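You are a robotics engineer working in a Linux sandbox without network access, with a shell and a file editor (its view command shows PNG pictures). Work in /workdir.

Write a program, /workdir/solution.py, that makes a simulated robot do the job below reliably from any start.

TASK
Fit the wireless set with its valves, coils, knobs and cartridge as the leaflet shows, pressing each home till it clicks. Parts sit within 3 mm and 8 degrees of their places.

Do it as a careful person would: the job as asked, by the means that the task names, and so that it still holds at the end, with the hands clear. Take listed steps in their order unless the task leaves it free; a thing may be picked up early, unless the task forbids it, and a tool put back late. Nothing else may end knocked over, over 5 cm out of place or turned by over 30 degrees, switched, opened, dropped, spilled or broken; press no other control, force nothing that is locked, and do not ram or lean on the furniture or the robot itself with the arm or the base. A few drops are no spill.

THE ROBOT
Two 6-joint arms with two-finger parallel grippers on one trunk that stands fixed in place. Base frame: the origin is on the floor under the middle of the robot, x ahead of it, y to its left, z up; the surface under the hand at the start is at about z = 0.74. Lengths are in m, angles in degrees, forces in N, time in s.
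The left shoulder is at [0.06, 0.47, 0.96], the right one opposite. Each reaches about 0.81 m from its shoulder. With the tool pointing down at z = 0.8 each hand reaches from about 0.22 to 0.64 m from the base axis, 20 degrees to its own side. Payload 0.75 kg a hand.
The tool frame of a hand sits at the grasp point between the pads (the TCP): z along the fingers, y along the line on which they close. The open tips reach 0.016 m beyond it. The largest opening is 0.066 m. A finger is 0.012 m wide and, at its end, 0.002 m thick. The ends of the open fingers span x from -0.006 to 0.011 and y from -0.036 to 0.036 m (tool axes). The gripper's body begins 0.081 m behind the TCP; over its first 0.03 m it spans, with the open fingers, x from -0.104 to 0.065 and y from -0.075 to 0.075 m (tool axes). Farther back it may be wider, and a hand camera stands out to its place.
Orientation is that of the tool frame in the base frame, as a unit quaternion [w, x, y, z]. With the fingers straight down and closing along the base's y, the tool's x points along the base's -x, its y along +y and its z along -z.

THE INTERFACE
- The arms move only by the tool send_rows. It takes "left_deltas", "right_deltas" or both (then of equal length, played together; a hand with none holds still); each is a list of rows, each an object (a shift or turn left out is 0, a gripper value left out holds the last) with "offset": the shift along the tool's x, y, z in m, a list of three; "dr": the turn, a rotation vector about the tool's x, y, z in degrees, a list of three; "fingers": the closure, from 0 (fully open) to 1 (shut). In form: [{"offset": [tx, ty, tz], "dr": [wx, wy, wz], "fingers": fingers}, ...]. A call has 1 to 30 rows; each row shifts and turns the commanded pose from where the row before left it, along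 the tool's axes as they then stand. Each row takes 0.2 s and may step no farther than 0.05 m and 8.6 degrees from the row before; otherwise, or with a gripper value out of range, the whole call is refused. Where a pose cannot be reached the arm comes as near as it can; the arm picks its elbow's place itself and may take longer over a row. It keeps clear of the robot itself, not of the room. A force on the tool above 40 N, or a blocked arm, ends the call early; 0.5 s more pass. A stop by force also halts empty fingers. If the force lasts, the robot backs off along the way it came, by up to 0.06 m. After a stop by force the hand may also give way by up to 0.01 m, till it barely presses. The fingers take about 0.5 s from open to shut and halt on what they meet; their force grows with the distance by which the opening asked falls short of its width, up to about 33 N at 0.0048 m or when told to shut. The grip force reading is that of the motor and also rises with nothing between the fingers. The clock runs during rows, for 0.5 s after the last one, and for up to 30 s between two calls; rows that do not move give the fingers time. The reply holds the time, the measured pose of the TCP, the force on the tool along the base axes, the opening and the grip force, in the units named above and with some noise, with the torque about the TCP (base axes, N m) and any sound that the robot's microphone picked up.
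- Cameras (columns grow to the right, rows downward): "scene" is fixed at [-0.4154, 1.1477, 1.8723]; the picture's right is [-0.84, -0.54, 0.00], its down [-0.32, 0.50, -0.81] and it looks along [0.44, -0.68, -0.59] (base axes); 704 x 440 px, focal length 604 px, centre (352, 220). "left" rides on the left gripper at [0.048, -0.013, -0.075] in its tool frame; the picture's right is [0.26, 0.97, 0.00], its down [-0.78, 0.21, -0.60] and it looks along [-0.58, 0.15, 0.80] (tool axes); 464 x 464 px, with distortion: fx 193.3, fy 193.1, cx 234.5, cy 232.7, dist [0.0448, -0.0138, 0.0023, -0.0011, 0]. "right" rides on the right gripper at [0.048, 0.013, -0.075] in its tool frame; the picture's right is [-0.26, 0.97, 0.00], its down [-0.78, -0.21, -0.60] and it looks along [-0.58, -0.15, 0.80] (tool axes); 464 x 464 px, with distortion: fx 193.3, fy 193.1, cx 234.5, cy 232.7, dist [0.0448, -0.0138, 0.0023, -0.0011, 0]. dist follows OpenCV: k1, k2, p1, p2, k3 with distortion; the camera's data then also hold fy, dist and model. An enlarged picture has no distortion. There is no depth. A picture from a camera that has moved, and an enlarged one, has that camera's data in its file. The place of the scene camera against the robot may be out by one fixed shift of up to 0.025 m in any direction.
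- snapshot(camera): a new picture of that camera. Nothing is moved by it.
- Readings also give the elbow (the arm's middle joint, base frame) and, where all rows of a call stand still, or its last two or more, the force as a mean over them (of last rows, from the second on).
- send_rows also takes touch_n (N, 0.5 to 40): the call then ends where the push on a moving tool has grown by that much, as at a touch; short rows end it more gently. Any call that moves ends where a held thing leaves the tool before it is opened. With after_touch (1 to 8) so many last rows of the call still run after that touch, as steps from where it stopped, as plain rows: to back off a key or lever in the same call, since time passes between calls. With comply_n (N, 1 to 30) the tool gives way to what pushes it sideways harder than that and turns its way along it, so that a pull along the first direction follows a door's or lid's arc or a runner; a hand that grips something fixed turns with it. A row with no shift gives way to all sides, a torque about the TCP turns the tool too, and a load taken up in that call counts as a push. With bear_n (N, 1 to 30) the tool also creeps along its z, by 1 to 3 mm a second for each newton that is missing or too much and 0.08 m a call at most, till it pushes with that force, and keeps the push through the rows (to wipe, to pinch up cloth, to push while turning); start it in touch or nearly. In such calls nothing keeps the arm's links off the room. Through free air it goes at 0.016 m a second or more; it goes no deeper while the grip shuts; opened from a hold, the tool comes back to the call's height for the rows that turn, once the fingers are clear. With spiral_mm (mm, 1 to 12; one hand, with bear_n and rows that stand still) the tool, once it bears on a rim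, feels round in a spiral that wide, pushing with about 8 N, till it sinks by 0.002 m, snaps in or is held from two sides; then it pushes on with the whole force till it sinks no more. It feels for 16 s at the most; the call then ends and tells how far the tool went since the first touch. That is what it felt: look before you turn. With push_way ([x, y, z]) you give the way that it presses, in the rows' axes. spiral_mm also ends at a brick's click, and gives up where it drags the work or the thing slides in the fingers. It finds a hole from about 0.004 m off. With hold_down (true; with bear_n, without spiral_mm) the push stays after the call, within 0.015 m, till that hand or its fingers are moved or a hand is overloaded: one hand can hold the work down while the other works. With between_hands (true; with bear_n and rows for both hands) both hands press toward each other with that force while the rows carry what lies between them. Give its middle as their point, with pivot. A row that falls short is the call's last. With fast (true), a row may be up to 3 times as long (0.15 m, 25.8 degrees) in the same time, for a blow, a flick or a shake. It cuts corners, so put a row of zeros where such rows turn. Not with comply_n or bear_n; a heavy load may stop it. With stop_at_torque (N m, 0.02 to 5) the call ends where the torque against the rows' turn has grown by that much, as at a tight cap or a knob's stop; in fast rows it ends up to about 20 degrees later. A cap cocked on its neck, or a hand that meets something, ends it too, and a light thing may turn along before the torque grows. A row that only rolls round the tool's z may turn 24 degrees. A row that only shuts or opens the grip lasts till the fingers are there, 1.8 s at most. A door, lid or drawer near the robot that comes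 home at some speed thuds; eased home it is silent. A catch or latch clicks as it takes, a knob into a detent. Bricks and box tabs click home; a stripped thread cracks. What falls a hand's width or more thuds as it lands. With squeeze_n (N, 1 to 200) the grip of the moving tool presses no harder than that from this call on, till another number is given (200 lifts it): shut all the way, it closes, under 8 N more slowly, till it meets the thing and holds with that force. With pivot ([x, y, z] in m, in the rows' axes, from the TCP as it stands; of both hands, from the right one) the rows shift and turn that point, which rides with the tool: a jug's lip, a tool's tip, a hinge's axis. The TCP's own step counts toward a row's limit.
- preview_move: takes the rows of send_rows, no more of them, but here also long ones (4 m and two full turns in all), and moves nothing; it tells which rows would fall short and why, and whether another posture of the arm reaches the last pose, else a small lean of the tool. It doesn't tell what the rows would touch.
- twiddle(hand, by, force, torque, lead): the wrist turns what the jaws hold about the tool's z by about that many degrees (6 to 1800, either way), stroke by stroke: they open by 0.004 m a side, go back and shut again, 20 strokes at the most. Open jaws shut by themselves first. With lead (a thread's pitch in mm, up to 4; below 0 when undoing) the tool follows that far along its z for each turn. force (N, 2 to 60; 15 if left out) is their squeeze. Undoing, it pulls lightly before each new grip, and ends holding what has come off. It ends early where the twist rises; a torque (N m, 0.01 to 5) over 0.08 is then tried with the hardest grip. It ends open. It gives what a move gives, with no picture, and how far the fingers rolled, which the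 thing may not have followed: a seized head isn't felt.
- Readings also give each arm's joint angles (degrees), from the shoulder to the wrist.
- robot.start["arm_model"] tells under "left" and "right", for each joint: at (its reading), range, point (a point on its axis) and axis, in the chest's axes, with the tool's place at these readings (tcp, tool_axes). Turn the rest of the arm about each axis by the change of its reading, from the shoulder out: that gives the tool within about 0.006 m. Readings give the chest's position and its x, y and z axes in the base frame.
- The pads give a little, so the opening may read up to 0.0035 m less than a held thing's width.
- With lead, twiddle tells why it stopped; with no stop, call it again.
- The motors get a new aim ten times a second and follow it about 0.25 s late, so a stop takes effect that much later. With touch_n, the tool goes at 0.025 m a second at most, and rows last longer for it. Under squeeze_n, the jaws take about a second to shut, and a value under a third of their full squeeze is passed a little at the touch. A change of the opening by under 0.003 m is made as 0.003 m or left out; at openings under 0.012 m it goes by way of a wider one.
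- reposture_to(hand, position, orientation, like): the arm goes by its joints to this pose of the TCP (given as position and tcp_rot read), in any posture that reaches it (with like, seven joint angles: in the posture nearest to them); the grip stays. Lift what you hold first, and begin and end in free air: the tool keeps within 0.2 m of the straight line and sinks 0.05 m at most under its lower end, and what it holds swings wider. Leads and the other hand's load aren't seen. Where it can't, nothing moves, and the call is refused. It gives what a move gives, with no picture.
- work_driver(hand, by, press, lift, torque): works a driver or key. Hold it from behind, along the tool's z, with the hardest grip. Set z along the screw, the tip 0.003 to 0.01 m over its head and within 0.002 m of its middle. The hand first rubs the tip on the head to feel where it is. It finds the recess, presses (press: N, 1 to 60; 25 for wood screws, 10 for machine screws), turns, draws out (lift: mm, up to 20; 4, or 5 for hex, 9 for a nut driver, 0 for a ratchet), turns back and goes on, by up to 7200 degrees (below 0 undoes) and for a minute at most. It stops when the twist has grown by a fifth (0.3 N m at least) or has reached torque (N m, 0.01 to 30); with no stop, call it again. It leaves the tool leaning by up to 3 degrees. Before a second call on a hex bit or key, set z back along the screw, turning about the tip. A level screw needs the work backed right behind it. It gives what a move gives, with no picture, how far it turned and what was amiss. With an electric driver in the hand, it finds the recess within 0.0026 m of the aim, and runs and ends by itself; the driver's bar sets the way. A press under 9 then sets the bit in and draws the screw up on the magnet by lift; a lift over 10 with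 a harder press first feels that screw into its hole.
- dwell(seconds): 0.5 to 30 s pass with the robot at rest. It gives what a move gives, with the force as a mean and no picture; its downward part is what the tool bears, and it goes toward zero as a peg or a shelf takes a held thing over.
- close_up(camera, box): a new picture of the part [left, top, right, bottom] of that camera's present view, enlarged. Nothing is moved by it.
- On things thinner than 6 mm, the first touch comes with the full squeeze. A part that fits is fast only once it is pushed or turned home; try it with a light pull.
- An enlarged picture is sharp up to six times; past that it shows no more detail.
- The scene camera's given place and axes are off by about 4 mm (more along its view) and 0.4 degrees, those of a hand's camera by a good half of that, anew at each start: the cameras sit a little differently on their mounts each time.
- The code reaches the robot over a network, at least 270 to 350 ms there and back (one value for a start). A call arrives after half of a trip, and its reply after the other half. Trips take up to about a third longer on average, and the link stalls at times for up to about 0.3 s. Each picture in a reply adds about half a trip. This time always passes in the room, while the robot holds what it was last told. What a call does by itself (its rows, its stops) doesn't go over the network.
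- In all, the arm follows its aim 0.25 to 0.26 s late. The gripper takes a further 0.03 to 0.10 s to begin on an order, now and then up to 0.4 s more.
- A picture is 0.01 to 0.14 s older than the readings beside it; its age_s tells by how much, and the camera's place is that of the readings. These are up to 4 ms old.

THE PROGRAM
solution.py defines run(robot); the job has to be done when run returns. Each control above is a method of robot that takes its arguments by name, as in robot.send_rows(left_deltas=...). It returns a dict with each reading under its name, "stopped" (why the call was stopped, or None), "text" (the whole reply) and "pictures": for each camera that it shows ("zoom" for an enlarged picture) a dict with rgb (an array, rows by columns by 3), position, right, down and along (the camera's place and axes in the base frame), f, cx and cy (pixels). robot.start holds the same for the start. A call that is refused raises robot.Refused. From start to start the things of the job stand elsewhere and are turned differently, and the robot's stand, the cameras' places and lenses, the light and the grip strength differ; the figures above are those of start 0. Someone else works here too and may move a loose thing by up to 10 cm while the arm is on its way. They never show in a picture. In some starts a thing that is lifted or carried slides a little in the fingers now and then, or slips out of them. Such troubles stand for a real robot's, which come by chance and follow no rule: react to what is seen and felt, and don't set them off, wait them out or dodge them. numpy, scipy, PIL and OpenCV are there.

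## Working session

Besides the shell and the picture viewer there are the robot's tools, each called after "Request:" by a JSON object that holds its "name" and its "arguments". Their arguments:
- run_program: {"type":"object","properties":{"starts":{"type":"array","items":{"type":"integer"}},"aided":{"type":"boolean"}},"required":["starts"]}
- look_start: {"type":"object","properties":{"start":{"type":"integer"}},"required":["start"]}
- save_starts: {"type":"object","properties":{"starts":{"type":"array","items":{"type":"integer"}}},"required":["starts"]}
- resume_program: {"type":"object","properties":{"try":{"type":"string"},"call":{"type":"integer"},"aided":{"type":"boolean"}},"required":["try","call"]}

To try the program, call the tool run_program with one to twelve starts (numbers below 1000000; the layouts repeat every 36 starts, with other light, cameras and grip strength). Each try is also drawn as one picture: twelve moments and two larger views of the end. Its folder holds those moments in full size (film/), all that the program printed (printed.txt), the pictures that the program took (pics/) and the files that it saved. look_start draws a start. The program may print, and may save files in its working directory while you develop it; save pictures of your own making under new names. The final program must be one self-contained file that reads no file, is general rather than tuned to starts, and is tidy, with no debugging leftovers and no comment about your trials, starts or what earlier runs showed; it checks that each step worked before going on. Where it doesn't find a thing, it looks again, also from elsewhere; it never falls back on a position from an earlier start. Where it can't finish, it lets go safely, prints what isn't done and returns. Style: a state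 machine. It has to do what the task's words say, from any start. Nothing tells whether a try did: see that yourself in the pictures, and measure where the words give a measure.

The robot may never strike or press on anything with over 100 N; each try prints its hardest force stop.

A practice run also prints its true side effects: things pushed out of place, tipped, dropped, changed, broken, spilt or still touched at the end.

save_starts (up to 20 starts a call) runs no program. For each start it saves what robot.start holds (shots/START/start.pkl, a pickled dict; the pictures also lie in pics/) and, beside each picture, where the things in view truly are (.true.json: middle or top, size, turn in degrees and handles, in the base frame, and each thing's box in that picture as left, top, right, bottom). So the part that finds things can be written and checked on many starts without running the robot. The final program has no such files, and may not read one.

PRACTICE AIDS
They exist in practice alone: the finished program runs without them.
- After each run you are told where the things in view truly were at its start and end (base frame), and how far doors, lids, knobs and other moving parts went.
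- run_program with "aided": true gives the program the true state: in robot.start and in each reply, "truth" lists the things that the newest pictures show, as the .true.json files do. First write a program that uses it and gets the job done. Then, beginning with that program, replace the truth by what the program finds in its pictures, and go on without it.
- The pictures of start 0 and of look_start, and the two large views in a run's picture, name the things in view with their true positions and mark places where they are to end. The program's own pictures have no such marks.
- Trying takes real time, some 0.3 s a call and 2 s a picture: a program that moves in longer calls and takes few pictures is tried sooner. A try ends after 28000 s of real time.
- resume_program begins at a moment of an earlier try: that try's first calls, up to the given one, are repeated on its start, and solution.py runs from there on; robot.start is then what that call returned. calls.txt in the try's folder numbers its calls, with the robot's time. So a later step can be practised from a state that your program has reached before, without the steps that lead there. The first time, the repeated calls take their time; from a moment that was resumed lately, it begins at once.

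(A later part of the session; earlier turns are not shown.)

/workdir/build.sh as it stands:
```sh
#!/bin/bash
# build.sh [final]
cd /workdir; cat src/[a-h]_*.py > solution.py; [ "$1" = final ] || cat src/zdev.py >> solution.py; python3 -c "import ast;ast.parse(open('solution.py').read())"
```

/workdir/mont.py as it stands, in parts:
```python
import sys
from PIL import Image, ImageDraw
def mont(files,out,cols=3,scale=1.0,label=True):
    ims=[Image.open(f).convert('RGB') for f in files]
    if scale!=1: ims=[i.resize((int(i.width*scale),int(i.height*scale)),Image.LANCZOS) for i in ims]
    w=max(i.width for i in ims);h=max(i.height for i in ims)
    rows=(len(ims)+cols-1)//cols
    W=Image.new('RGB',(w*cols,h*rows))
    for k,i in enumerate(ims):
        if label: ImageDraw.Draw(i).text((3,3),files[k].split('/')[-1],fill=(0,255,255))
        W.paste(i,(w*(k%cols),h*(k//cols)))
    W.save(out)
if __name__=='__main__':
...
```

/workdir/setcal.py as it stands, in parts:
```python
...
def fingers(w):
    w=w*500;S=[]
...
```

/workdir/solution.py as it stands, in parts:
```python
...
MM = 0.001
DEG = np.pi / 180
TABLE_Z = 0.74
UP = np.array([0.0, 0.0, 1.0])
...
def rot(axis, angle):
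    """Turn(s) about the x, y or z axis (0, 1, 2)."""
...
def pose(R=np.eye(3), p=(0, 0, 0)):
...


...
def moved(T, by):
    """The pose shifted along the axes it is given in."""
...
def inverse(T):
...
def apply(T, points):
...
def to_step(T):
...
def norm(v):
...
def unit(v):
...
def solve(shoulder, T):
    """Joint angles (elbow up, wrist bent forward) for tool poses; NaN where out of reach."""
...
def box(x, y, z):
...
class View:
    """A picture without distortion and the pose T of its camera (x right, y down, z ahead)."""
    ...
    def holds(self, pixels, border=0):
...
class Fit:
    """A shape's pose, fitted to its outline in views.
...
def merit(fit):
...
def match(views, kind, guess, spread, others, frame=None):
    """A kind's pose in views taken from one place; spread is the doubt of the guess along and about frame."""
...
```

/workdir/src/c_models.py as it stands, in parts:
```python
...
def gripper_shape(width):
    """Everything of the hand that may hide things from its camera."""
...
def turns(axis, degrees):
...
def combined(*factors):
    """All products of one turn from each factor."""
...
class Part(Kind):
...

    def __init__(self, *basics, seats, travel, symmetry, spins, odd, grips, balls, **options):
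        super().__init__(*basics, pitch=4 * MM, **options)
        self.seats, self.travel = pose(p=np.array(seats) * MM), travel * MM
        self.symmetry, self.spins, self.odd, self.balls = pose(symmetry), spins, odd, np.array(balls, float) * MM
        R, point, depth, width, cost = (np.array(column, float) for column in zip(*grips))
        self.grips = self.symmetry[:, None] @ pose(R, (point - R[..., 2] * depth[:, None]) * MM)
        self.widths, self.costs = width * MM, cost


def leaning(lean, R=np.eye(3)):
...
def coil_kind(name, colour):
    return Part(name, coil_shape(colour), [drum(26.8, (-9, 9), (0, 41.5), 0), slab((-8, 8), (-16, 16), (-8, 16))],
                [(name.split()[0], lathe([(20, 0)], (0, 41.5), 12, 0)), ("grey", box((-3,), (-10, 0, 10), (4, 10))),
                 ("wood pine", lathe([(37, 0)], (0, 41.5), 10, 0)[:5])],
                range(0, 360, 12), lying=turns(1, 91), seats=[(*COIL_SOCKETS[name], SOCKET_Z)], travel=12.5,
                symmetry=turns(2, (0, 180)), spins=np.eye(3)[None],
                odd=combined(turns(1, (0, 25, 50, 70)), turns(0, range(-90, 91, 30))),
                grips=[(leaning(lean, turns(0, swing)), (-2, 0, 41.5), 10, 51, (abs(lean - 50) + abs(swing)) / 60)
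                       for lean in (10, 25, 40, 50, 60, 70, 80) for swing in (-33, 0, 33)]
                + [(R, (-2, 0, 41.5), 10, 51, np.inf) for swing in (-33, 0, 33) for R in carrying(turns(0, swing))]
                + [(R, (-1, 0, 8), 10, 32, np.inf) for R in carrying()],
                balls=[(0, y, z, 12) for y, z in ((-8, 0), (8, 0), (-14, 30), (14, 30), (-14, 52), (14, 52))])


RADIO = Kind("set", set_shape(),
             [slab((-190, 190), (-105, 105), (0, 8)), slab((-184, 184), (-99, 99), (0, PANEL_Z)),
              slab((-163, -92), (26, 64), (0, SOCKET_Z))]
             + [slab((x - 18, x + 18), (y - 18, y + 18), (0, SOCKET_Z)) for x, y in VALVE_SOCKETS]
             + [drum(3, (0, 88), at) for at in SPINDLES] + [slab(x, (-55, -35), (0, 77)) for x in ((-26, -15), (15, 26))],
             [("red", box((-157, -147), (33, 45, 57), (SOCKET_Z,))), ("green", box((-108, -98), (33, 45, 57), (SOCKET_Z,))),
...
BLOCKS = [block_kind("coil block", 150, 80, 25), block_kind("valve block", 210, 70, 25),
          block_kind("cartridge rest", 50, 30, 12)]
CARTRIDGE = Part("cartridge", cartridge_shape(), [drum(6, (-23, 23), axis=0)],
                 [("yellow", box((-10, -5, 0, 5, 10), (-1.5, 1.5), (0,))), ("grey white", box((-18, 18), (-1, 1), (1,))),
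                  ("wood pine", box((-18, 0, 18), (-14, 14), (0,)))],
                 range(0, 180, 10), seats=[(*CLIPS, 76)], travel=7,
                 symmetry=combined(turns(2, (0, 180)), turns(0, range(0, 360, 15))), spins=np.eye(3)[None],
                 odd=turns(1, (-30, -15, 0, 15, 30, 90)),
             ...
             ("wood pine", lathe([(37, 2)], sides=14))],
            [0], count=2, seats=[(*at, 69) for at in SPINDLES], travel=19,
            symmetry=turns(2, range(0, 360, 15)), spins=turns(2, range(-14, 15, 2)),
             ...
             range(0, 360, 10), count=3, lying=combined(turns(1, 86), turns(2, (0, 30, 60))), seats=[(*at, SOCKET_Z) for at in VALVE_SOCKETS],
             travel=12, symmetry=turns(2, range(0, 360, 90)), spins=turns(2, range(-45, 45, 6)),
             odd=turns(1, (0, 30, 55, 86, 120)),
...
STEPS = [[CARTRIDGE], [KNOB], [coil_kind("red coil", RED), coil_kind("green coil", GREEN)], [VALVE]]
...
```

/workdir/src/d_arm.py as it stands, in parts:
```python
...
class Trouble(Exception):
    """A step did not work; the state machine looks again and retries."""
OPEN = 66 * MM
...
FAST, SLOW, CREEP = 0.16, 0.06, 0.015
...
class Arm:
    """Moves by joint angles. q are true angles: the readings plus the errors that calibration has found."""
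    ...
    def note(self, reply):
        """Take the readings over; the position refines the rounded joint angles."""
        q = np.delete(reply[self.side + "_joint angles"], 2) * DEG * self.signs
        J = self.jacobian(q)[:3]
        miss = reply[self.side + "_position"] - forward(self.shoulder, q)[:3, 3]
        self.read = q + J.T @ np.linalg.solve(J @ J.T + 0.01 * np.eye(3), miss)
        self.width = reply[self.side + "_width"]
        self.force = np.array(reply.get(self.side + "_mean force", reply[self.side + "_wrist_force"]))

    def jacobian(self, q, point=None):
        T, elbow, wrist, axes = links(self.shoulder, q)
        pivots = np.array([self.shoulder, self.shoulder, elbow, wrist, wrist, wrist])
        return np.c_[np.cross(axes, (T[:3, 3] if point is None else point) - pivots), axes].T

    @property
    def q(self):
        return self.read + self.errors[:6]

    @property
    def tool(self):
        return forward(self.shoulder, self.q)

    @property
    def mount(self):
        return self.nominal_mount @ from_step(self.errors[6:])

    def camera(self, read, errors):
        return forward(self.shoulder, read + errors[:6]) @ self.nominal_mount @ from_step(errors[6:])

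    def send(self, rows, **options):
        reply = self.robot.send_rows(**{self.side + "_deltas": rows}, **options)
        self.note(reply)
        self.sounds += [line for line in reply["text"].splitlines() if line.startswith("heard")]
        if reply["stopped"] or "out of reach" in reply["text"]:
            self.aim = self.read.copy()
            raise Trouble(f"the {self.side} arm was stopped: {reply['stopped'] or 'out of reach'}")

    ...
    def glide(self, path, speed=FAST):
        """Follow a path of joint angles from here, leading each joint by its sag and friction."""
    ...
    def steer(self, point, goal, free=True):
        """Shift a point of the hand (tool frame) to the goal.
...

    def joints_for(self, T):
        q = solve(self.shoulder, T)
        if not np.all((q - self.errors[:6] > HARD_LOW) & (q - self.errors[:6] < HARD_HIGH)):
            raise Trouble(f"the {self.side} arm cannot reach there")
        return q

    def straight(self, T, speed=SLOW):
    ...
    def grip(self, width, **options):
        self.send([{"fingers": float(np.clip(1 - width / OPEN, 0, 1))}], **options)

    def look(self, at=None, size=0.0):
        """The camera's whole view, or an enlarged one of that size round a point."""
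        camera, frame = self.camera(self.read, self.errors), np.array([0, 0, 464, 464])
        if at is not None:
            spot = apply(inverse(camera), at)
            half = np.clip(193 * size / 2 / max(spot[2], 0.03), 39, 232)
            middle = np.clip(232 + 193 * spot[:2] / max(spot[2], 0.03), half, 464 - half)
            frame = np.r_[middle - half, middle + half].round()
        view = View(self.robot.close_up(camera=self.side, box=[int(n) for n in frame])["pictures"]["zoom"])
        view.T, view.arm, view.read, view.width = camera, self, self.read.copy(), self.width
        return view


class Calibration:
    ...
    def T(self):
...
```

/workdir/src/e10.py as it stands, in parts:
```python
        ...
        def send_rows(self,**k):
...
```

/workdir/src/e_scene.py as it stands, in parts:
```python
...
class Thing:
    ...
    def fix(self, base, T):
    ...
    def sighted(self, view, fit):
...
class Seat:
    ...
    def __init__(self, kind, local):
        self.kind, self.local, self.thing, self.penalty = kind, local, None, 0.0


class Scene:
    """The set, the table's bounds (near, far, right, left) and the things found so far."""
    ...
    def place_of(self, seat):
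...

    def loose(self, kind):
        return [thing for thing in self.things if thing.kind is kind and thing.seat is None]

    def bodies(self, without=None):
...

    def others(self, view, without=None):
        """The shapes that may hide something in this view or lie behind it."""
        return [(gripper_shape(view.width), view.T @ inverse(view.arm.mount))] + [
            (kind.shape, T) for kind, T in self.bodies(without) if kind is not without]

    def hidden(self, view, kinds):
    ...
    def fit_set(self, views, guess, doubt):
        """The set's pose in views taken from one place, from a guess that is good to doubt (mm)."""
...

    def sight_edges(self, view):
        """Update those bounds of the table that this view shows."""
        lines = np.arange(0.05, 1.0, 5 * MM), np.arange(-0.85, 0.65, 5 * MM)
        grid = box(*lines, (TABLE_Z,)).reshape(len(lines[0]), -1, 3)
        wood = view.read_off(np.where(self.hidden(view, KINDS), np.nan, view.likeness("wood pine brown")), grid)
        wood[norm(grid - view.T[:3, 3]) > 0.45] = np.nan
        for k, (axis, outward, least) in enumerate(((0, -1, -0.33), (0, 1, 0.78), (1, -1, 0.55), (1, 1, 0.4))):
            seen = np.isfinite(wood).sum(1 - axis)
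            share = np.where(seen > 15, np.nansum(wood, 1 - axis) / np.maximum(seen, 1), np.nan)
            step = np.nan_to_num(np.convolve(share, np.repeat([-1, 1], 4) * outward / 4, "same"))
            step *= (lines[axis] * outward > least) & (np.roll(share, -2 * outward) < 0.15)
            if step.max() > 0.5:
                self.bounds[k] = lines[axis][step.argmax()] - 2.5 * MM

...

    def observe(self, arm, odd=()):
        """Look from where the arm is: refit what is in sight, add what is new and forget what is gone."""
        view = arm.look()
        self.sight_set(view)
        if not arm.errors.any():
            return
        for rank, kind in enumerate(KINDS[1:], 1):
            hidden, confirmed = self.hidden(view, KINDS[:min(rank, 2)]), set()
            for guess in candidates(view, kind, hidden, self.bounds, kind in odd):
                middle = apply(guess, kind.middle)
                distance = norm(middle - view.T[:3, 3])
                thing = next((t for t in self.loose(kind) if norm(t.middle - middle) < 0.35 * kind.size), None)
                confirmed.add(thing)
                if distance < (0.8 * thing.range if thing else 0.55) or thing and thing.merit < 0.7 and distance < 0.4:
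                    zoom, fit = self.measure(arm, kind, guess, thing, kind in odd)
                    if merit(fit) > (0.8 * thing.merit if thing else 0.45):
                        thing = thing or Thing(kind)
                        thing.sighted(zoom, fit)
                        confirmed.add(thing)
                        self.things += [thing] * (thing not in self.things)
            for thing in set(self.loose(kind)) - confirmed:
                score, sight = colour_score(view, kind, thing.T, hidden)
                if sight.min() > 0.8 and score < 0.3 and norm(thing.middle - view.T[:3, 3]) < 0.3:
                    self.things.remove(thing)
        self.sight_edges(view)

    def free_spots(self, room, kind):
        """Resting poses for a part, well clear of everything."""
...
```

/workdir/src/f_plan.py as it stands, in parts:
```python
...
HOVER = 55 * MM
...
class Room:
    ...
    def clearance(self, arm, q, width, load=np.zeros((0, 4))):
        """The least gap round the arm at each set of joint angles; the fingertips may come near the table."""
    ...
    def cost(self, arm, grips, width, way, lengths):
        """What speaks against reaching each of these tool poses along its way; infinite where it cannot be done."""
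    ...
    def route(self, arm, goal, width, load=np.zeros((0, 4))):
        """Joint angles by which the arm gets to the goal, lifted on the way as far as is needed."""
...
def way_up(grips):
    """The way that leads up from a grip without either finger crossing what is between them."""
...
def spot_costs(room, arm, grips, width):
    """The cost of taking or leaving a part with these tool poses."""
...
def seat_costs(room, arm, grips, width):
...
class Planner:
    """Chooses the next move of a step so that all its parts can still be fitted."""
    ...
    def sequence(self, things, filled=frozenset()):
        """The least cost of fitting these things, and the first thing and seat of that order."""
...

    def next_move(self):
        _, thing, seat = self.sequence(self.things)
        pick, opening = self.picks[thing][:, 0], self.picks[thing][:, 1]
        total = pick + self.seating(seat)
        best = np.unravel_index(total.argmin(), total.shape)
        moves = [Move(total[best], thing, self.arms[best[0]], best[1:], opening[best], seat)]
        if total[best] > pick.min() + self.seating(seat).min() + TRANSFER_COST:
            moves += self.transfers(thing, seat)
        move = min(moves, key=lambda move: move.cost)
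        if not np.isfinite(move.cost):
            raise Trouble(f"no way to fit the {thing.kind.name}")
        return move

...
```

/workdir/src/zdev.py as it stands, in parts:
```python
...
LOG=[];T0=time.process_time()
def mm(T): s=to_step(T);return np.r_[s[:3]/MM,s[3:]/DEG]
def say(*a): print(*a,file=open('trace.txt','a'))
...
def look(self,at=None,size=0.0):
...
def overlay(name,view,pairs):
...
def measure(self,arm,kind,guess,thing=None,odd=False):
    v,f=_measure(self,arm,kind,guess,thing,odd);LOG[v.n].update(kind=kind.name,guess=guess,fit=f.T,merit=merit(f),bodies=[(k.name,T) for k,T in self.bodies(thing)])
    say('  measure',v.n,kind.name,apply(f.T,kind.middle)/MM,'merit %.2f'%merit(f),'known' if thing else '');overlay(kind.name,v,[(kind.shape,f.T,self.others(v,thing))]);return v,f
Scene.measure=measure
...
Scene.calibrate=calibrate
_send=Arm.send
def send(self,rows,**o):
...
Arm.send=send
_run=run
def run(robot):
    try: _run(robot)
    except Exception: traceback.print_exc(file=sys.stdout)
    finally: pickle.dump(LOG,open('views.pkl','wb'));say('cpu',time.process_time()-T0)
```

```bash
cd /workdir && cat > src/g_job.py <<'EOF'


# ---------------------------------------------------------------- the job

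PARKED = np.array([0, -20, 95, 0, 100, 0]) * DEG
LOOKOUTS = [(0.32, 0.08, 1.04, 0, 0), (0.47, 0.12, 1.06, 20, -25), (0.48, 0.33, 1.04, 8, 0), (0.33, 0.33, 1.03, 0, 0)]
SEARCH_POINTS = box((0.3, 0.48, 0.66), (0, -0.2, 0.2, -0.4, 0.4, -0.58), (TABLE_Z,))
SEARCH_ROUNDS, MOST_SETBACKS, ENTRY_TRIES = 3, 40, 10
FINGERTIPS = np.array([0, 0, 16 * MM])


class Job:
    """The state machine: each state is a method that returns the next one."""

    def __init__(self, robot):
        self.arms = [Arm(robot, "left"), Arm(robot, "right")]
        self.scene = Scene(self.arms)
        self.arm = self.arms[0]
        self.move = self.held = None
        self.leads, self.searches, self.setbacks = [], 0, 0

    def run(self):
        state = self.survey
        while state:
            try:
                say('STATE', state.__name__, 't=%.0f' % self.arm.time)
                state = state()
            except Trouble as trouble:
                say('TROUBLE', trouble)
                self.setbacks += 1
                if self.setbacks < MOST_SETBACKS:
                    state = self.recover
                else:
                    print(f"Giving up: {trouble}.")
                    state = self.finish if self.setbacks < MOST_SETBACKS + 3 else None
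        for seat in self.scene.seats:
            if not seat.home:
                print(f"Not done: a {seat.kind.name} is not pressed home.")

    # ---- states

    def survey(self):
        """Look over the whole table with both hands' cameras."""
        for arm, side in zip(self.arms, (1, -1)):
            for x, y, z, tilt, yaw in LOOKOUTS:
                y = side * y - (0.06 if abs(y) > 0.2 else 0.03) * (side < 0)
                self.travel(arm, pose(leaning(tilt, turns(2, side * yaw)), (x, y, z)))
                self.scene.observe(arm)
        say('bounds', self.scene.bounds / MM, *['\n   %s %s %.2f' % (t.kind.name, t.middle / MM, t.merit) for t in self.scene.things])
        return self.plan

    def plan(self):
        """Choose the next move of the leaflet's first unfinished step."""
        scene, seats = self.scene, self.scene.next_seats()
        if not seats:
            return self.inspect
        if any(seat.thing for seat in seats):
            return self.push_home
        things = [thing for kind in {seat.kind for seat in seats} for thing in scene.loose(kind)]
        if not things or not scene.calibration.places:
            return self.search
        self.move = Planner(scene, self.arms, things, seats).next_move()
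        say('MOVE', self.move.thing.kind.name, self.move.arm.side, '%.1f' % self.move.cost, self.move.thing.middle / MM, 'transfer' if self.move.spot is not None else '')
        return self.approach

    def search(self):
        """Look for what is missing: first where it was last, then all over the table, each round from another side."""
        lap, index = divmod(self.searches, len(SEARCH_POINTS))
        if lap >= SEARCH_ROUNDS:
            print("Giving up: a part cannot be found.")
            return self.finish
        self.searches += not self.leads
        point = self.leads.pop() if self.leads else SEARCH_POINTS[index]
        if self.face(point, lap + len(self.leads)):
            self.scene.observe(self.arm, odd={seat.kind for seat in self.scene.next_seats()})
        return self.plan

    def approach(self):
        """Hover over the part, make sure that it is still there, and settle on the grip."""
        move, scene = self.move, self.scene
        grip = move.thing.T @ move.grip
        self.travel(move.arm, moved(grip, HOVER * way_up(grip)))
        self.arm.grip(move.opening)
        scene.observe(self.arm)
        if not (move.thing in scene.things and scene.confirm(self.arm, move.thing)):
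            self.lose(move.thing)
            return self.plan
        self.move = Planner(scene, self.arms, [move.thing], [move.seat]).next_move(move)
        step = to_step(inverse(grip) @ move.thing.T @ self.move.grip)
        near = self.move.arm is move.arm and norm(step[:3]) < 25 * MM and norm(step[3:]) < 25 * DEG
        say('   grip', self.move.arm.side, '%.1f' % self.move.cost, 'opening %.0f' % (self.move.opening / MM), 'tilt %.0f' % (np.arccos(-(move.thing.T @ self.move.grip)[2, 2]) / DEG), near)
        self.setbacks += 0 if near else 0.5
        return self.grasp if near or self.setbacks > MOST_SETBACKS else self.approach

    def grasp(self):
        """Take the part, lift it and see how it sits in the fingers."""
        arm, move, thing = self.arm, self.move, self.move.thing
        arm.grip(move.opening)
        grip = thing.T @ move.grip
        arm.straight(moved(grip, 24 * MM * way_up(grip)))
        before = thing.middle
        if not self.scene.confirm(arm, thing) or norm(thing.middle - before) > 12 * MM:
            raise Trouble(f"the {thing.kind.name} has moved")
        grip = thing.T @ move.grip
        for height in (15 * MM, 8 * MM, 3 * MM, 0):
            miss = arm.steer(np.zeros(3), grip[:3, 3] + height * way_up(grip), free=height > 5 * MM)
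        say('at grip', mm(inverse(grip) @ arm.tool), arm.force)
        arm.grip(0)
        say('width %.1f %.1f' % (arm.width / MM, move.width / MM))
        if abs(arm.width + 1 * MM - move.width) > 4.5 * MM:
            arm.grip(move.opening)
            raise Trouble(f"the fingers missed the {thing.kind.name}")
        thing.fix(lambda: arm.tool, thing.T)
        self.held, self.searches = thing, 0
        arm.straight(moved(arm.tool, HOVER * way_up(grip)))
        self.check_hold()
        return self.carry if move.spot is None else self.lay_down

    def carry(self):
        """Bring the part over its seat, turned in the way that suits the arm best."""
        thing, scene = self.held, self.scene
        goals = scene.place_of(self.move.seat) @ thing.kind.symmetry @ inverse(thing.local)
        costs = seat_costs(scene.room(without=thing), self.arm, goals, self.move.width)
        say('   seat cost %.1f' % costs.min())
        if not np.isfinite(costs.min()):
            return self.lay_down
        self.travel(self.arm, moved(goals[costs.argmin()], HOVER * UP))
        self.check_hold()
        return self.enter

    def enter(self):
        """Set the part into the mouth of its seat; if it rests on the rim, lift it and aim anew."""
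        arm, thing, kind = self.arm, self.held, self.held.kind
        bias = np.zeros(3)
        arm.sounds.clear()
        for attempt in range(ENTRY_TRIES):
            place = self.sight_seat()
            if not attempt or norm(to_step(inverse(place) @ thing.T)[3:]) > 2 * DEG:
                arm.straight(moved(place @ inverse(thing.local), (kind.travel + 16 * MM) * UP))
                place = self.sight_seat()
            slant = arm.slant()
            for heights in ((12, 8), (5, 2, -1)):
                tip, mouth = apply(thing.local, kind.tip), apply(place, kind.tip) + kind.travel * UP + bias
                for height in heights:
                    miss = arm.steer(tip, mouth + height * MM * (UP + slant), free=height > 0)
                    say('   h', height, miss / MM, arm.force)
                if height < 0:
                    arm.press(tip, 4)
                place = self.sight_seat()
            off = apply(thing.T, kind.tip) - apply(place, kind.tip) - kind.travel * UP
            say('   ENTRY', kind.name, attempt, off / MM, 'bias', bias / MM)
            if norm(off[:2]) < 1.2 * MM if kind is CARTRIDGE else off[2] - bias[2] < -2.5 * MM:
                return self.press
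            if kind is not CARTRIDGE and abs(off[2]) < 3.5 * MM:
                sight = apply(arm.tool, tip) - (arm.tool @ arm.mount)[:3, 3]
                bias += (sight * off[2] / sight[2] - bias) / min(attempt + 1, 2)
            arm.ease_off(14 * MM)
        self.move.seat.penalty += 1
        return self.lay_down

    def press(self):
        """Press ever harder till the part clicks or slides in the fingers, then let go."""
        arm, thing, seat = self.arm, self.held, self.move.seat
        tip = apply(thing.local, thing.kind.tip)
        place = self.sight_seat()
        for force in range(8, 27, 3):
            if arm.clicked or thing.T[2, 3] < place[2, 3] - 2.5 * MM:
                break
            arm.press(tip, force)
            say('   press', force, (thing.T[:3, 3] - place[:3, 3]) / MM, arm.force, arm.sounds)
        arm.press(tip, 0)
        self.sight_seat()
        arm.grip(self.move.width + 12 * MM)
        self.held = None
        self.scene.put(thing, seat, inverse(place) @ thing.T)
        seat.clicked = arm.clicked
        arm.straight(moved(arm.tool, HOVER * UP))
        self.check_seat(seat)
        return self.plan

    def push_home(self):
        """Push a part that stands in its seat home with the fingertips."""
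        scene = self.scene
        seat = next(seat for seat in scene.next_seats() if seat.thing)
        arm, goal = push_pose(scene, self.arms, seat)
        self.travel(arm, moved(goal, 35 * MM * UP))
        arm.grip(seat.kind.push_width)
        arm.straight(moved(goal, 18 * MM * UP))
        seat.pushes += 1
        place = self.check_seat(seat)
        if seat.thing and not seat.home:
            arm.sounds.clear()
            top = apply(place @ seat.thing.local_to(seat), seat.kind.top)
            for height in (12, 7, 3, 0):
                arm.steer(FINGERTIPS, top + height * MM * UP, free=height > 4)
            for force in range(6, 31, 4):
                if not arm.clicked and apply(arm.tool, FINGERTIPS)[2] > apply(place, seat.kind.top)[2] - 9 * MM:
                    arm.press(FINGERTIPS, force)
                    say('   push', force, (apply(arm.tool, FINGERTIPS) - top) / MM, arm.force, arm.sounds)
            seat.clicked |= arm.clicked
            arm.ease_off(25 * MM)
            self.check_seat(seat)
        if seat.pushes > 3 and not seat.home:
            print(f"Giving up: the {seat.kind.name} does not click.")
            return self.finish
        return self.plan

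    def lay_down(self):
        """Put the part on the table, where it can be taken better."""
        arm, thing, scene = self.arm, self.held, self.scene
        goal = lay_pose(scene, self.arms, arm, thing, self.move)
        self.travel(arm, moved(goal, HOVER * way_up(goal)))
        self.check_hold()
        arm.straight(moved(goal, 18 * MM * way_up(goal)))
        for height in range(12, -12, -2):
            miss = arm.steer(np.zeros(3), goal[:3, 3] + height * MM * UP, free=height > 7)
            say('   lay', height, miss / MM, arm.force)
            if height < 7 and miss[2] > 2.5 * MM:
                break
        arm.grip(self.move.width + 16 * MM)
        self.held = None
        thing.fix(lambda: np.eye(4), thing.T)
        arm.straight(moved(arm.tool, HOVER * way_up(goal)))
        self.setbacks += 0.5
        if not scene.confirm(arm, thing):
            self.lose(thing)
        return self.plan

    def inspect(self):
        """Look once more at every seat."""
        for seat in self.scene.seats:
            if self.face(self.scene.place_of(seat)[:3, 3], 0):
                self.check_seat(seat)
        return self.plan if self.scene.next_seats() else self.finish

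    def recover(self):
        """Get clear after a setback, and go on with what the hand still holds."""
        arm = self.arm
        if self.held and arm.width < self.move.width - 7 * MM:
            self.lose(self.held)
            self.held = None
        if not self.held:
            arm.grip(min(arm.width + 12 * MM, OPEN))
        arm.rise(HOVER if self.scene.room(without=self.held).clearance(arm, arm.q[None], arm.width)[0] < 0.04 else 0)
        if self.held:
            return self.carry if self.move.spot is None else self.lay_down
        return self.plan if self.scene.calibration.places else self.survey

    def finish(self):
        """Leave nothing in the hands and take them clear of the work."""
        if self.held and self.setbacks <= MOST_SETBACKS + 1:
            self.lay_down()
        for arm in self.arms:
            self.park(arm)
        return None

    # ---- what the states share

    def park(self, arm):
        if np.abs(arm.q - PARKED).max() > 10 * DEG:
            arm.glide(self.scene.room().route(arm, PARKED, arm.width))

    def travel(self, arm, goal):
        """Move one arm to a tool pose, with the other one out of the way."""
        if arm is not self.arm or not self.scene.things:
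            self.arm = self.arms[arm is self.arms[0]]
            self.park(self.arm)
        self.arm, load = arm, np.zeros((0, 4))
        if self.held:
            load = np.c_[apply(self.held.local, self.held.kind.balls[:, :3]), self.held.kind.balls[:, 3]]
        arm.glide(self.scene.room(without=self.held).route(arm, arm.joints_for(goal), arm.width, load))
        say('   arrived', (arm.tool[:3, 3] - goal[:3, 3]) / MM)

    def face(self, point, variant):
        """Point a camera at a place, if any arm can."""
        arm, goal = lookout(self.scene, self.arms, point, variant)
        if arm:
            self.travel(arm, goal)
            arm.grip(OPEN)
        return arm is not None

    def lose(self, thing):
        """Forget where a part is, and note where to look for it first."""
        self.leads = [thing.middle * (1, 1, 0) + TABLE_Z * UP] * 3
        self.scene.things = [other for other in self.scene.things if other is not thing]

    def check_hold(self):
        """Measure how the part sits in the fingers."""
        arm, thing, kind = self.arm, self.held, self.held.kind
        if arm.width < self.move.width - 7 * MM:
            raise Trouble(f"the {kind.name} slipped out")
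        view = arm.look(thing.middle, 1.2 * kind.size + 0.02)
        others, frame = self.scene.others(view, thing), pose(arm.tool[:3, :3], thing.middle)
        fit = match([view], kind, thing.T, (4, 2.5, 4, 3, 7, 3), others, frame)
        if merit(fit) < 0.55:
            fit = max(fit, match([view], kind, thing.T, (9, 3, 9, 8, 20, 8), others, frame), key=merit)
        say('held', view.n, mm(inverse(frame) @ fit.T @ inverse(thing.T) @ frame), 'merit %.2f' % merit(fit))
        overlay('held', view, [(kind.shape, fit.T, others)])
        if merit(fit) > 0.3:
            thing.fix(thing.base, fit.T)

    def sight_seat(self):
        """The seat's pose as the camera shows it now, turned to suit the held part, which is measured too."""
        arm, thing, seat, scene = self.arm, self.held, self.move.seat, self.scene
        kind = thing.kind
        if arm.width < self.move.width - 7 * MM:
            raise Trouble(f"the {kind.name} slipped out")
        views, radio = scene.sight_round(arm, apply(scene.place_of(seat), kind.tip) + 0.02 * UP, 0.1)
        others = scene.others(views[0], thing, radio)
        spread = np.r_[np.array([3, 2, 3]) * MM, np.array([3, 5, 3]) * DEG]
        fit = Fit(views, kind.shape, thing.T, spread, others, 2 * MM, pose(arm.tool[:3, :3], thing.middle))
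        if fit.support < 0.5:
            self.check_hold()
        else:
            thing.fix(thing.base, fit.T)
        for v in views:
            overlay('seat', v, [(kind.shape, thing.T, others), (RADIO.shape, radio, scene.others(v, RADIO))])
        places = radio @ seat.local @ kind.symmetry
        place = places[np.argmin(norm(to_step(inverse(places) @ thing.T)[:, 3:]))]
        say('   off', views[1].n, mm(inverse(place) @ thing.T), 'sup %.2f' % fit.support, 'force', arm.force)
        return place

    def check_seat(self, seat):
        """Measure how the part stands in its seat; it is home when it has clicked and sits right down."""
        scene, thing, kind = self.scene, seat.thing, seat.kind
        views, radio = scene.sight_round(self.arm, thing.middle, 1.3 * kind.size + 0.02)
        others, place = scene.others(views[0], thing, radio), radio @ seat.local
        guess = radio @ thing.local
        fit = match(views[::-1], kind, guess, (0.7, 0.7, 5, 2, 2, 2), others, place)
        off = to_step(inverse(place) @ fit.T)
        say('   CHECK', kind.name, views[1].n, mm(inverse(place) @ fit.T), 'merit %.2f' % merit(fit), 'clicked', seat.clicked)
        overlay('check', views[1], [(kind.shape, fit.T, others), (RADIO.shape, radio, scene.others(views[1], RADIO))])
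        if merit(fit) > 0.3 and norm(off[:2]) < 3 * MM:
            scene.put(thing, seat, inverse(place) @ fit.T)
            seat.home = seat.clicked and off[2] < 2.5 * MM
        elif seat.clicked:
            seat.home = True
        else:
            self.lose(thing)
            seat.thing = None
        return place


def run(robot):
    Job(robot).run()
EOF
python3 - <<'EOF'
s=open('src/c_models.py').read()
def rep(a,b):
    global s
    assert a in s,a
    s=s.replace(a,b)
rep("        self.symmetry, self.spins,","        self.tip, self.top, self.push_width = tip * MM * UP, self.shape.corners[:, 2].max() * UP, push_width * MM\n        self.symmetry, self.spins,")
rep("seats, travel, symmetry, spins, odd, grips, balls, **options","seats, travel, symmetry, spins, odd, grips, balls, tip=0, push_width=0, **options")
rep("travel=12.5","travel=11.3, tip=-11.3");rep("travel=19","travel=14");rep("travel=12,","travel=11.3, tip=-11.3, push_width=8,");rep("travel=7,","travel=6, push_width=4,")
open('src/c_models.py','w').write(s)

s=open('src/d_arm.py').read()
rep('''        self.width = reply[self.side + "_width"]''','''        self.width, self.time = reply[self.side + "_width"], reply["time"]''')
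rep('''        reply = self.robot.send_rows(**{self.side + "_deltas": rows}, **options)
        self.note(reply)
        self.sounds += [line for line in reply["text"].splitlines() if line.startswith("heard")]
''','''        reply = self.call(self.robot.send_rows, **{self.side + "_deltas": rows}, **options)
        self.note(reply)
''')
rep('''    def send(self, rows, **options):''','''    @property
    def clicked(self):
        return any("snap" in sound or "click" in sound for sound in self.sounds)

    def call(self, control, **arguments):
        try:
            reply = control(**arguments)
        except self.robot.Refused as refusal:
            raise Trouble(f"a call was refused: {refusal}") from None
        self.sounds += [line for line in reply["text"].splitlines() if line.startswith("heard")]
        return reply

    def send(self, rows, **options):''')
rep('''View(self.robot.close_up(camera=self.side, box=[int(n) for n in frame])["pictures"]["zoom"])''','''View(self.call(self.robot.close_up, camera=self.side, box=[int(n) for n in frame])["pictures"]["zoom"])''')
rep('''    def joints_for(self, T):''','''    def ease_off(self, height):
        """Stop pressing and go straight up."""
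        self.press(np.zeros(3), 0)
        self.steer(np.zeros(3), self.tool[:3, 3] + height * UP)

    def rise(self, height):
        """Go up, or as much up as the joints allow."""
        if height:
            step = np.linalg.lstsq(np.vstack([self.jacobian(self.q) * np.repeat([1, 0.2], 3)[:, None], 0.02 * np.eye(6)]),
                                   np.r_[height * UP, np.zeros(9)], rcond=None)[0]
            self.glide([self.q + step], SLOW)

    def joints_for(self, T):''')
rep('''        self.send([{"fingers": float(np.clip(1 - width / OPEN, 0, 1))}], **options)''','''        self.send([{"fingers": float(np.clip(1 - width / OPEN, 0, 1))}], **options)''')
open('src/d_arm.py','w').write(s)

s=open('src/e_scene.py').read()
rep("self.kind, self.local, self.thing, self.penalty = kind, local, None, 0.0","self.kind, self.local, self.thing = kind, local, None\n        self.clicked, self.home, self.pushes, self.penalty = False, False, 0, 0.0")
rep('''    def loose(self, kind):''','''    def next_seats(self):
        """The unfinished seats of the leaflet's first unfinished step."""
        steps = ([seat for seat in self.seats if seat.kind in step and not seat.home] for step in STEPS)
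        return next((seats for seats in steps if seats), [])

    def put(self, thing, seat, offset):
        """Note that a part stands in this seat."""
        thing.base, thing.local = lambda: self.calibration.T, seat.local @ offset
        thing.seat, seat.thing = seat, thing

    def loose(self, kind):''')
rep('''    def others(self, view, without=None):
        """The shapes that may hide something in this view or lie behind it."""
        return [(gripper_shape(view.width), view.T @ inverse(view.arm.mount))] + [
            (kind.shape, T) for kind, T in self.bodies(without) if kind is not without]
''','''    def others(self, view, without=None, radio=None):
        """The shapes that may hide something in this view or lie behind it; radio is where the view shows the set."""
        amend = np.eye(4) if radio is None else radio @ inverse(self.calibration.T)
        return [(gripper_shape(view.width), view.T @ inverse(view.arm.mount))] + [
            (kind.shape, amend @ T) for kind, T in self.bodies(without) if kind is not without]
''')
rep('''    def sight_edges(self, view):''','''    def sight_round(self, arm, point, size):
        """A whole and an enlarged view of a place on the set, and the set's pose in them."""
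        views = [arm.look(), arm.look(point, size)]
        for doubt in (7, 14):
            fit = self.fit_set(views, self.calibration.T, doubt)
            say('   set', views[0].n, mm(inverse(self.calibration.T) @ fit.T), '%.2f %d' % (fit.support, fit.count))
            if fit.support > 0.6 and fit.count > 50:
                return views, fit.T
        raise Trouble("the set is not where it was")

    def sight_edges(self, view):''')
rep('''    def observe(self, arm, odd=()):''','''    def confirm(self, arm, thing):
        """Measure a thing anew; tells whether it is still there."""
        view, fit = self.measure(arm, thing.kind, thing.T, thing)
        if merit(fit) < 0.6:
            view, fit = max((view, fit), self.measure(arm, thing.kind, thing.T, thing, True), key=lambda pair: merit(pair[1]))
        if merit(fit) > 0.42:
            thing.sighted(view, fit)
        return merit(fit) > 0.42

    def observe(self, arm, odd=()):''')
rep('''        self.sight_edges(view)
''','''        self.things = [thing for thing in self.things if not any(thing.yields_to(other) for other in self.things)]
        self.sight_edges(view)
''')
rep('''    @property
    def middle(self):
        return apply(self.T, self.kind.middle)
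''','''    @property
    def middle(self):
        return apply(self.T, self.kind.middle)

    def yields_to(self, other):
        """Whether this is a poorer reading of the same spot."""
        inside = np.abs(apply(inverse(other.T), self.middle) - other.kind.middle) < np.ptp(other.kind.shape.corners, axis=0) / 2
        rivals = self.kind is other.kind or self.kind in BLOCKS and other.kind in BLOCKS
        return rivals and not self.seat and self.merit < other.merit and inside[:2 if self.kind in BLOCKS else 3].all()
''')
open('src/e_scene.py','w').write(s)

s=open('src/f_plan.py').read()
rep('''    def next_move(self):
        _, thing, seat = self.sequence(self.things)
        pick, opening = self.picks[thing][:, 0], self.picks[thing][:, 1]
''','''    def next_move(self, begun=None):
        """The best move; grips like that of a move already begun are preferred."""
        _, thing, seat = self.sequence(self.things)
        pick, opening = self.picks[thing][:, 0], self.picks[thing][:, 1]
        if begun:
            turn = np.einsum("ij,...ij->...", begun.arm.tool[:3, :3], (thing.T @ thing.kind.grips)[..., :3, :3])
            pick += np.array([np.minimum(3 - turn, 0.2) * 4 if arm is begun.arm else 1 + 0 * turn for arm in self.arms])
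''')
s+='''

def cheapest(arms, goals, costs_for):
    """The arm and the one of these tool poses that cost least."""
    costs = np.array([costs_for(arm) for arm in arms])
    which, index = np.unravel_index(costs.argmin(), costs.shape)
    return (arms[which], goals[index]) if np.isfinite(costs.min()) else (None, None)


def pointing(leans):
    """Turns of the tool that lean by these angles, all round."""
    return combined(turns(2, range(0, 360, 15)), [leaning(lean) for lean in leans])


def lookout(scene, arms, point, variant):
    """An arm and tool pose from which the camera sees a point; the variants look from different sides."""
    R, room = pointing((0, 15, 30, 45, 60)), scene.room()
    goals = np.concatenate([pose(R, point - distance * R[:, :, 2]) for distance in (0.17, 0.23)])
    wish = unit(rot(2, 2.1 * variant)[0] * 0.5 * (variant > 0) - UP)
    return cheapest(arms, goals, lambda arm: room.cost(arm, goals, OPEN, UP, (-0.03, 0, 0.02)) + norm(goals[:, :3, 2] - wish)
                    + norm(goals[:, :3, 3] - point) + 0.1 * np.nan_to_num(norm(solve(arm.shoulder, goals) - PARKED)))


def push_pose(scene, arms, seat):
    """An arm and tool pose whose fingertips rest on top of the part in this seat."""
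    R, place, kind = pointing((0, 10, 20, 30, 40, 50, 60)), scene.place_of(seat), seat.kind
    goals, room = place @ pose(R, kind.top - 16 * MM * R[:, :, 2]), scene.room(without=seat.thing)
    askew = 1 + R[:, 2, 2] + (2 * R[:, 0, 1] ** 2 if kind is CARTRIDGE else 0)
    arm, goal = cheapest(arms, goals, lambda arm: seat_costs(room, arm, goals, 0) + 3 * askew)
    if not arm:
        raise Trouble(f"no way to push the {kind.name}")
    return arm, goal


def lay_pose(scene, arms, arm, thing, move):
    """The tool pose at which to let go of the held part."""
    room = scene.room(without=thing)
    spots = scene.free_spots(room, thing.kind) if move.spot is None else move.spot[None]
    goals = (spots[:, None] @ thing.kind.symmetry @ inverse(thing.local)).reshape(-1, 4, 4)
    goal = cheapest([arm], goals, lambda arm: spot_costs(room, arm, goals, move.width) + norm(goals[:, :3, 3] - thing.middle))[1]
    if goal is None:
        move.spot = None
        raise Trouble(f"no place to put the {thing.kind.name}")
    return goal
'''
open('src/f_plan.py','w').write(s)
s=open('src/g_job.py').read()
rep("top = apply(place @ seat.thing.local_to(seat), seat.kind.top)","top = apply(place @ inverse(seat.local) @ seat.thing.local, seat.kind.top)")
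open('src/g_job.py','w').write(s)

s=open('src/zdev.py').read()
a=s.index("_send=Arm.send");b=s.index("_run=run")
s=s[:a]+'''MOVES=[]
_call=Arm.call
def call(self,control,**k):
    r=_call(self,control,**k)
    extra=[l for l in r['text'].splitlines() if l.startswith(('heard','stopped')) or 'reach' in l]
    if extra: say('  reply',extra)
    return r
Arm.call=call
_note=Arm.note
def note(self,reply):
    _note(self,reply)
    if hasattr(self,'lead'):
        f=sys._getframe(2);names=[]
        while f and len(names)<4: names.append(f.f_code.co_name);f=f.f_back
        MOVES.append(dict(side=self.side,t=self.time,aim=self.aim.copy(),read=self.read.copy(),lead=self.lead.copy(),force=self.force,width=self.width,names=names))
Arm.note=note
'''+s[b:].replace("finally: pickle.dump(LOG,open('views.pkl','wb'));","finally: pickle.dump(LOG,open('views.pkl','wb'));pickle.dump(MOVES,open('moves.pkl','wb'));")
open('src/zdev.py','w').write(s)
EOF
./build.sh; python3 -m pyflakes solution.py 2>&1 | head
```

```text
python3.13: No module named pyflakes
```

Request:
{"name": "run_program", "arguments": {"starts": [0]}}

```text
start 0: the program ran to its end; ended at 282 s after 206 calls; force stops 0; side effects: none; picture: runs/025_start0/film.png
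truly, at the start (base frame, m): wireless set middle [0.414, -0.041, 0.782], turned -94.0 degrees; radio valve middle [0.676, -0.481, 0.758], turned -41.0 degrees; radio valve middle [0.403, -0.458, 0.758], turned -50.0 degrees; radio valve middle [0.462, -0.536, 0.758], turned -84.0 degrees; red coil middle [0.325, 0.384, 0.749], turned 5.0 degrees; green coil middle [0.579, 0.129, 0.749], turned -155.0 degrees; tuning knob middle [0.373, 0.22, 0.751], turned 179.0 degrees; tuning knob middle [0.242, 0.245, 0.751], turned -23.0 degrees; yellow cartridge middle [0.34, -0.265, 0.746], turned -13.0 degrees; coil block middle [0.495, 0.264, 0.752], turned -90.0 degrees; cartridge rest middle [0.38, -0.346, 0.746], turned -90.0 degrees
truly, at the end (base frame, m): wireless set middle [0.414, -0.041, 0.782], turned -94.0 degrees; radio valve middle [0.676, -0.481, 0.758], turned -41.0 degrees; radio valve middle [0.403, -0.458, 0.758], turned -50.0 degrees; radio valve middle [0.462, -0.536, 0.758], turned -84.0 degrees; red coil middle [0.325, 0.384, 0.749], turned 5.0 degrees; green coil middle [0.579, 0.129, 0.749], turned -155.0 degrees; tuning knob middle [0.373, 0.22, 0.751], turned 179.0 degrees; tuning knob middle [0.242, 0.245, 0.751], turned -23.0 degrees; yellow cartridge middle [0.369, -0.039, 0.819], turned 86.0 degrees; cartridge rest middle [0.38, -0.346, 0.746], turned -90.0 degrees
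Giving up: the cartridge does not click.
Not done: a cartridge is not pressed home.
Not done: a knob is not pressed home.
Not done: a knob is not pressed home.
Not done: a red coil is not pressed home.
Not done: a green coil is not pressed home.
Not done: a valve is not pressed home.
Not done: a valve is not pressed home.
Not done: a valve is not pressed home.
```

```bash
cd /workdir && grep -v "^  measure\|calib\|^   set\|^   off\|^   h \|STATE" runs/025_start0/trace.txt | cut -c1-160 | tail -190
```

```text
   arrived [ 1.3  0.1 -2.4]
   arrived [-3.2 -1.4  4.7]
   arrived [1.2 0.9 3.3]
   arrived [0.5 2.4 3.7]
   arrived [-1.6 -1.9 -6.6]
   arrived [ 0.5 -0.5  0.1]
   arrived [ 1.3 -0.8  1.5]
   arrived [-0.4 -1.   2.4]
bounds [ 192.5  830.  -750.   552.5] 
   knob [252.5 245.  751.7] 0.64 
   knob [383.  221.1 749.9] 0.89 
   red coil [334.3 383.7 752.3] 0.77 
   leaflet [774.5   5.6 876. ] 0.73 
   coil block [507.5 269.1 745.6] 0.96 
   green coil [587.7 130.  751.9] 0.79 
   cartridge [ 351.3 -266.9  741.9] 0.74 
   valve [ 413.5 -458.2  757.3] 0.73 
   valve block [ 606.1 -379.8  750.2] 1.00 
   valve [ 474.4 -538.6  755.5] 0.64 
   valve [ 688.3 -480.7  755.7] 0.76 
   cartridge rest [ 392.1 -347.2  740.2] 0.72
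MOVE cartridge right 1.4 [ 351.3 -266.9  741.9] 
   arrived [-0.7 -0.7  1.3]
   grip right 2.1 opening 19 tilt 0 True
at grip [ 1.2 -1.1 -2.3  0.1  0.1 -0.1] [-0.3  0.3 12.8]
width 10.5 11.0
held 69 [ 1.4 -0.3 -2.2  0.   1.1 -0. ] merit 0.55
   seat cost 0.3
   arrived [-0.4 -1.9 -3.9]
held 70 [ 1.2  0.2 -0.3  0.1  2.7  0.1] merit 0.49
   ENTRY cartridge 0 [0.1 0.2 2.2] bias [0. 0. 0.]
   press 8 [0.1 0.2 8.1] [-1.9 -2.3 12.6] []
   press 11 [-0.   0.1  7.2] [ 1.6  2.2 16.5] []
   press 14 [0.  0.1 7. ] [ 2.2  3.3 17.9] []
   press 17 [0.1 0.4 4.7] [ 2.4  4.  19.2] []
   press 20 [0.  0.2 0.3] [ 0.8  0.7 19.4] []
   press 23 [-0.  -0.4 -2.3] [-0.1  0.3 25. ] []
   press 26 [-0.  -0.4 -2.3] [ 0.6  1.4 30.4] []
held 83 [ -1.4  -0.4  -6.9  -0.  -11.6   0.6] merit 0.59
   CHECK cartridge 85 [  1.   -0.6   4.8  -0.4 -12.2  -1.1] merit 0.62 clicked False
   arrived [0.2 0.7 4.4]
   CHECK cartridge 87 [  1.   -0.8   4.9  -0.2 -12.4  -1.3] merit 0.65 clicked False
   push 6 [-0.1  0.5  3.3] [-2.6 -2.7  7. ] []
   push 10 [0.  0.4 3.2] [ 2.4  3.8 13.2] []
   push 14 [0.1 0.3 3. ] [-1.9 -1.9 15.5] []
   push 18 [0.3 0.3 2.9] [ 2.   3.2 19.6] []
   push 22 [0.4 0.4 3. ] [-3.  -3.3 21.8] []
   push 26 [0.4 0.3 3. ] [ 0.4  1.  26.4] []
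   push 30 [0.4 0.3 3. ] [ 2.   3.1 30.2] []
   CHECK cartridge 89 [  1.   -0.3   5.3  -0.5 -12.2  -0.3] merit 0.72 clicked False
   arrived [0.3 1.3 5.1]
   CHECK cartridge 91 [  0.9  -0.6   2.5  -0.4 -12.8   0. ] merit 0.57 clicked False
   push 6 [1.  1.3 2.8] [ 1.   1.8 10.8] []
   push 10 [1.  1.3 2.7] [-0.1  0.8 13. ] []
   push 14 [0.9 1.2 2.7] [ 1.2  2.6 17.1] []
   push 18 [0.9 1.1 2.7] [ 2.   3.5 21.7] []
   push 22 [1.  1.1 2.7] [-1.  -0.5 24.2] []
   push 26 [1.  1.  2.7] [ 2.8  4.7 29.3] []
   push 30 [1.  1.1 2.7] [ 1.6  3.9 33. ] []
   CHECK cartridge 93 [  1.   -0.2   5.6  -0.4 -13.1  -0. ] merit 0.75 clicked False
   arrived [ 0.3 -0.5  4.3]
   CHECK cartridge 95 [  0.9  -0.1   6.1  -0.6 -13.3   0.1] merit 0.69 clicked False
   push 6 [-0.2 -0.8  1.8] [-0.2 -0.1  7.7] []
   push 10 [-0.1 -0.7  1.7] [ 0.1 -0.2 12.7] []
   push 14 [-0.2 -0.8  1.6] [ 0.5  1.  16.3] []
   push 18 [-0.1 -0.8  1.7] [ 2.   3.1 20.4] []
   push 22 [-0.  -0.8  1.7] [ 3.3  3.  25.4] []
   push 26 [ 0.1 -0.9  1.7] [ 1.2  1.9 27.7] []
   push 30 [ 0.2 -0.9  1.7] [ 4.5  6.3 33.4] []
   CHECK cartridge 97 [  0.8   0.    6.6  -0.6 -13.3   0.6] merit 0.65 clicked False
   arrived [-1.5  2.7  3.7]
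   CHECK cartridge 99 [  0.6   0.    6.7  -0.6 -13.5   0.3] merit 0.64 clicked False
   push 6 [0.4 0.6 0.7] [-0.8 -0.6  7.4] []
   push 10 [0.4 0.5 0.6] [-0.5 -0.6 13. ] []
   push 14 [0.4 0.5 0.5] [-1.2 -1.4 15.9] []
   push 18 [0.4 0.4 0.5] [-1.1 -0.8 20.1] []
   push 22 [0.7 0.4 0.6] [ 3.   4.6 25.4] []
   push 26 [0.7 0.4 0.6] [-0.9 -0.2 26.5] []
   push 30 [0.8 0.3 0.6] [ 4.1  6.8 33.8] []
   CHECK cartridge 101 [  0.6   0.2   6.9  -0.7 -13.4   0.7] merit 0.74 clicked False
cpu 27.506496859
```

```bash
cd /workdir && grep "^   off\|^   set" runs/025_start0/trace.txt | head -14; cd runs/025_start0; python3 ../../mont.py ../../v/m.png 3 1.3 o069_held.jpg o076_seat.jpg o078_seat.jpg o082_seat.jpg o085_check.jpg o089_check.jpg
```

```text
   set 71 [ 2.9 -2.7 -0.6  0.1 -0.   0.1] 0.84 413
   off 72 [-2.   2.6 51.9 -0.5  2.4 -0.2] sup 0.55 force [ -6.5 -10.5  -0.5]
   set 73 [ 1.9 -2.4  0.6  0.1 -0.1  0.1] 0.86 367
   off 74 [-1.1  0.1 21.9  0.3  0.3  0. ] sup 0.67 force [0.2 1.8 2.3]
   set 75 [ 2.  -2.6  0.3 -0.  -0.1 -0. ] 0.84 315
   off 76 [-1.1 -2.4 14.2  0.3  0.4  0.1] sup 0.68 force [0.1 1.5 2.6]
   set 77 [ 2.  -2.5  0.4  0.1 -0.1  0.1] 0.83 322
   off 78 [-0.2  0.1  8.2 -0.2 -0.1  0.3] sup 0.72 force [-0.6 -0.7  8.4]
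   set 79 [ 2.  -2.5  0.4  0.1 -0.1  0.1] 0.84 328
   off 80 [-0.2  0.1  8.1 -0.3 -0.2  0.4] sup 0.73 force [-0.6 -0.7  8.4]
   set 81 [ 1.5 -2.4 -0.   0.3  0.2  0.1] 0.78 334
   off 82 [  1.1  -0.2   5.1  -0.7 -12.   -0.2] sup 0.23 force [-5.  -5.7  0.5]
   set 84 [ 1.8 -2.6  0.2  0.2  0.3  0.1] 0.81 442
   set 86 [ 1.6 -2.7 -0.   0.1  0.   0.2] 0.83 315
```

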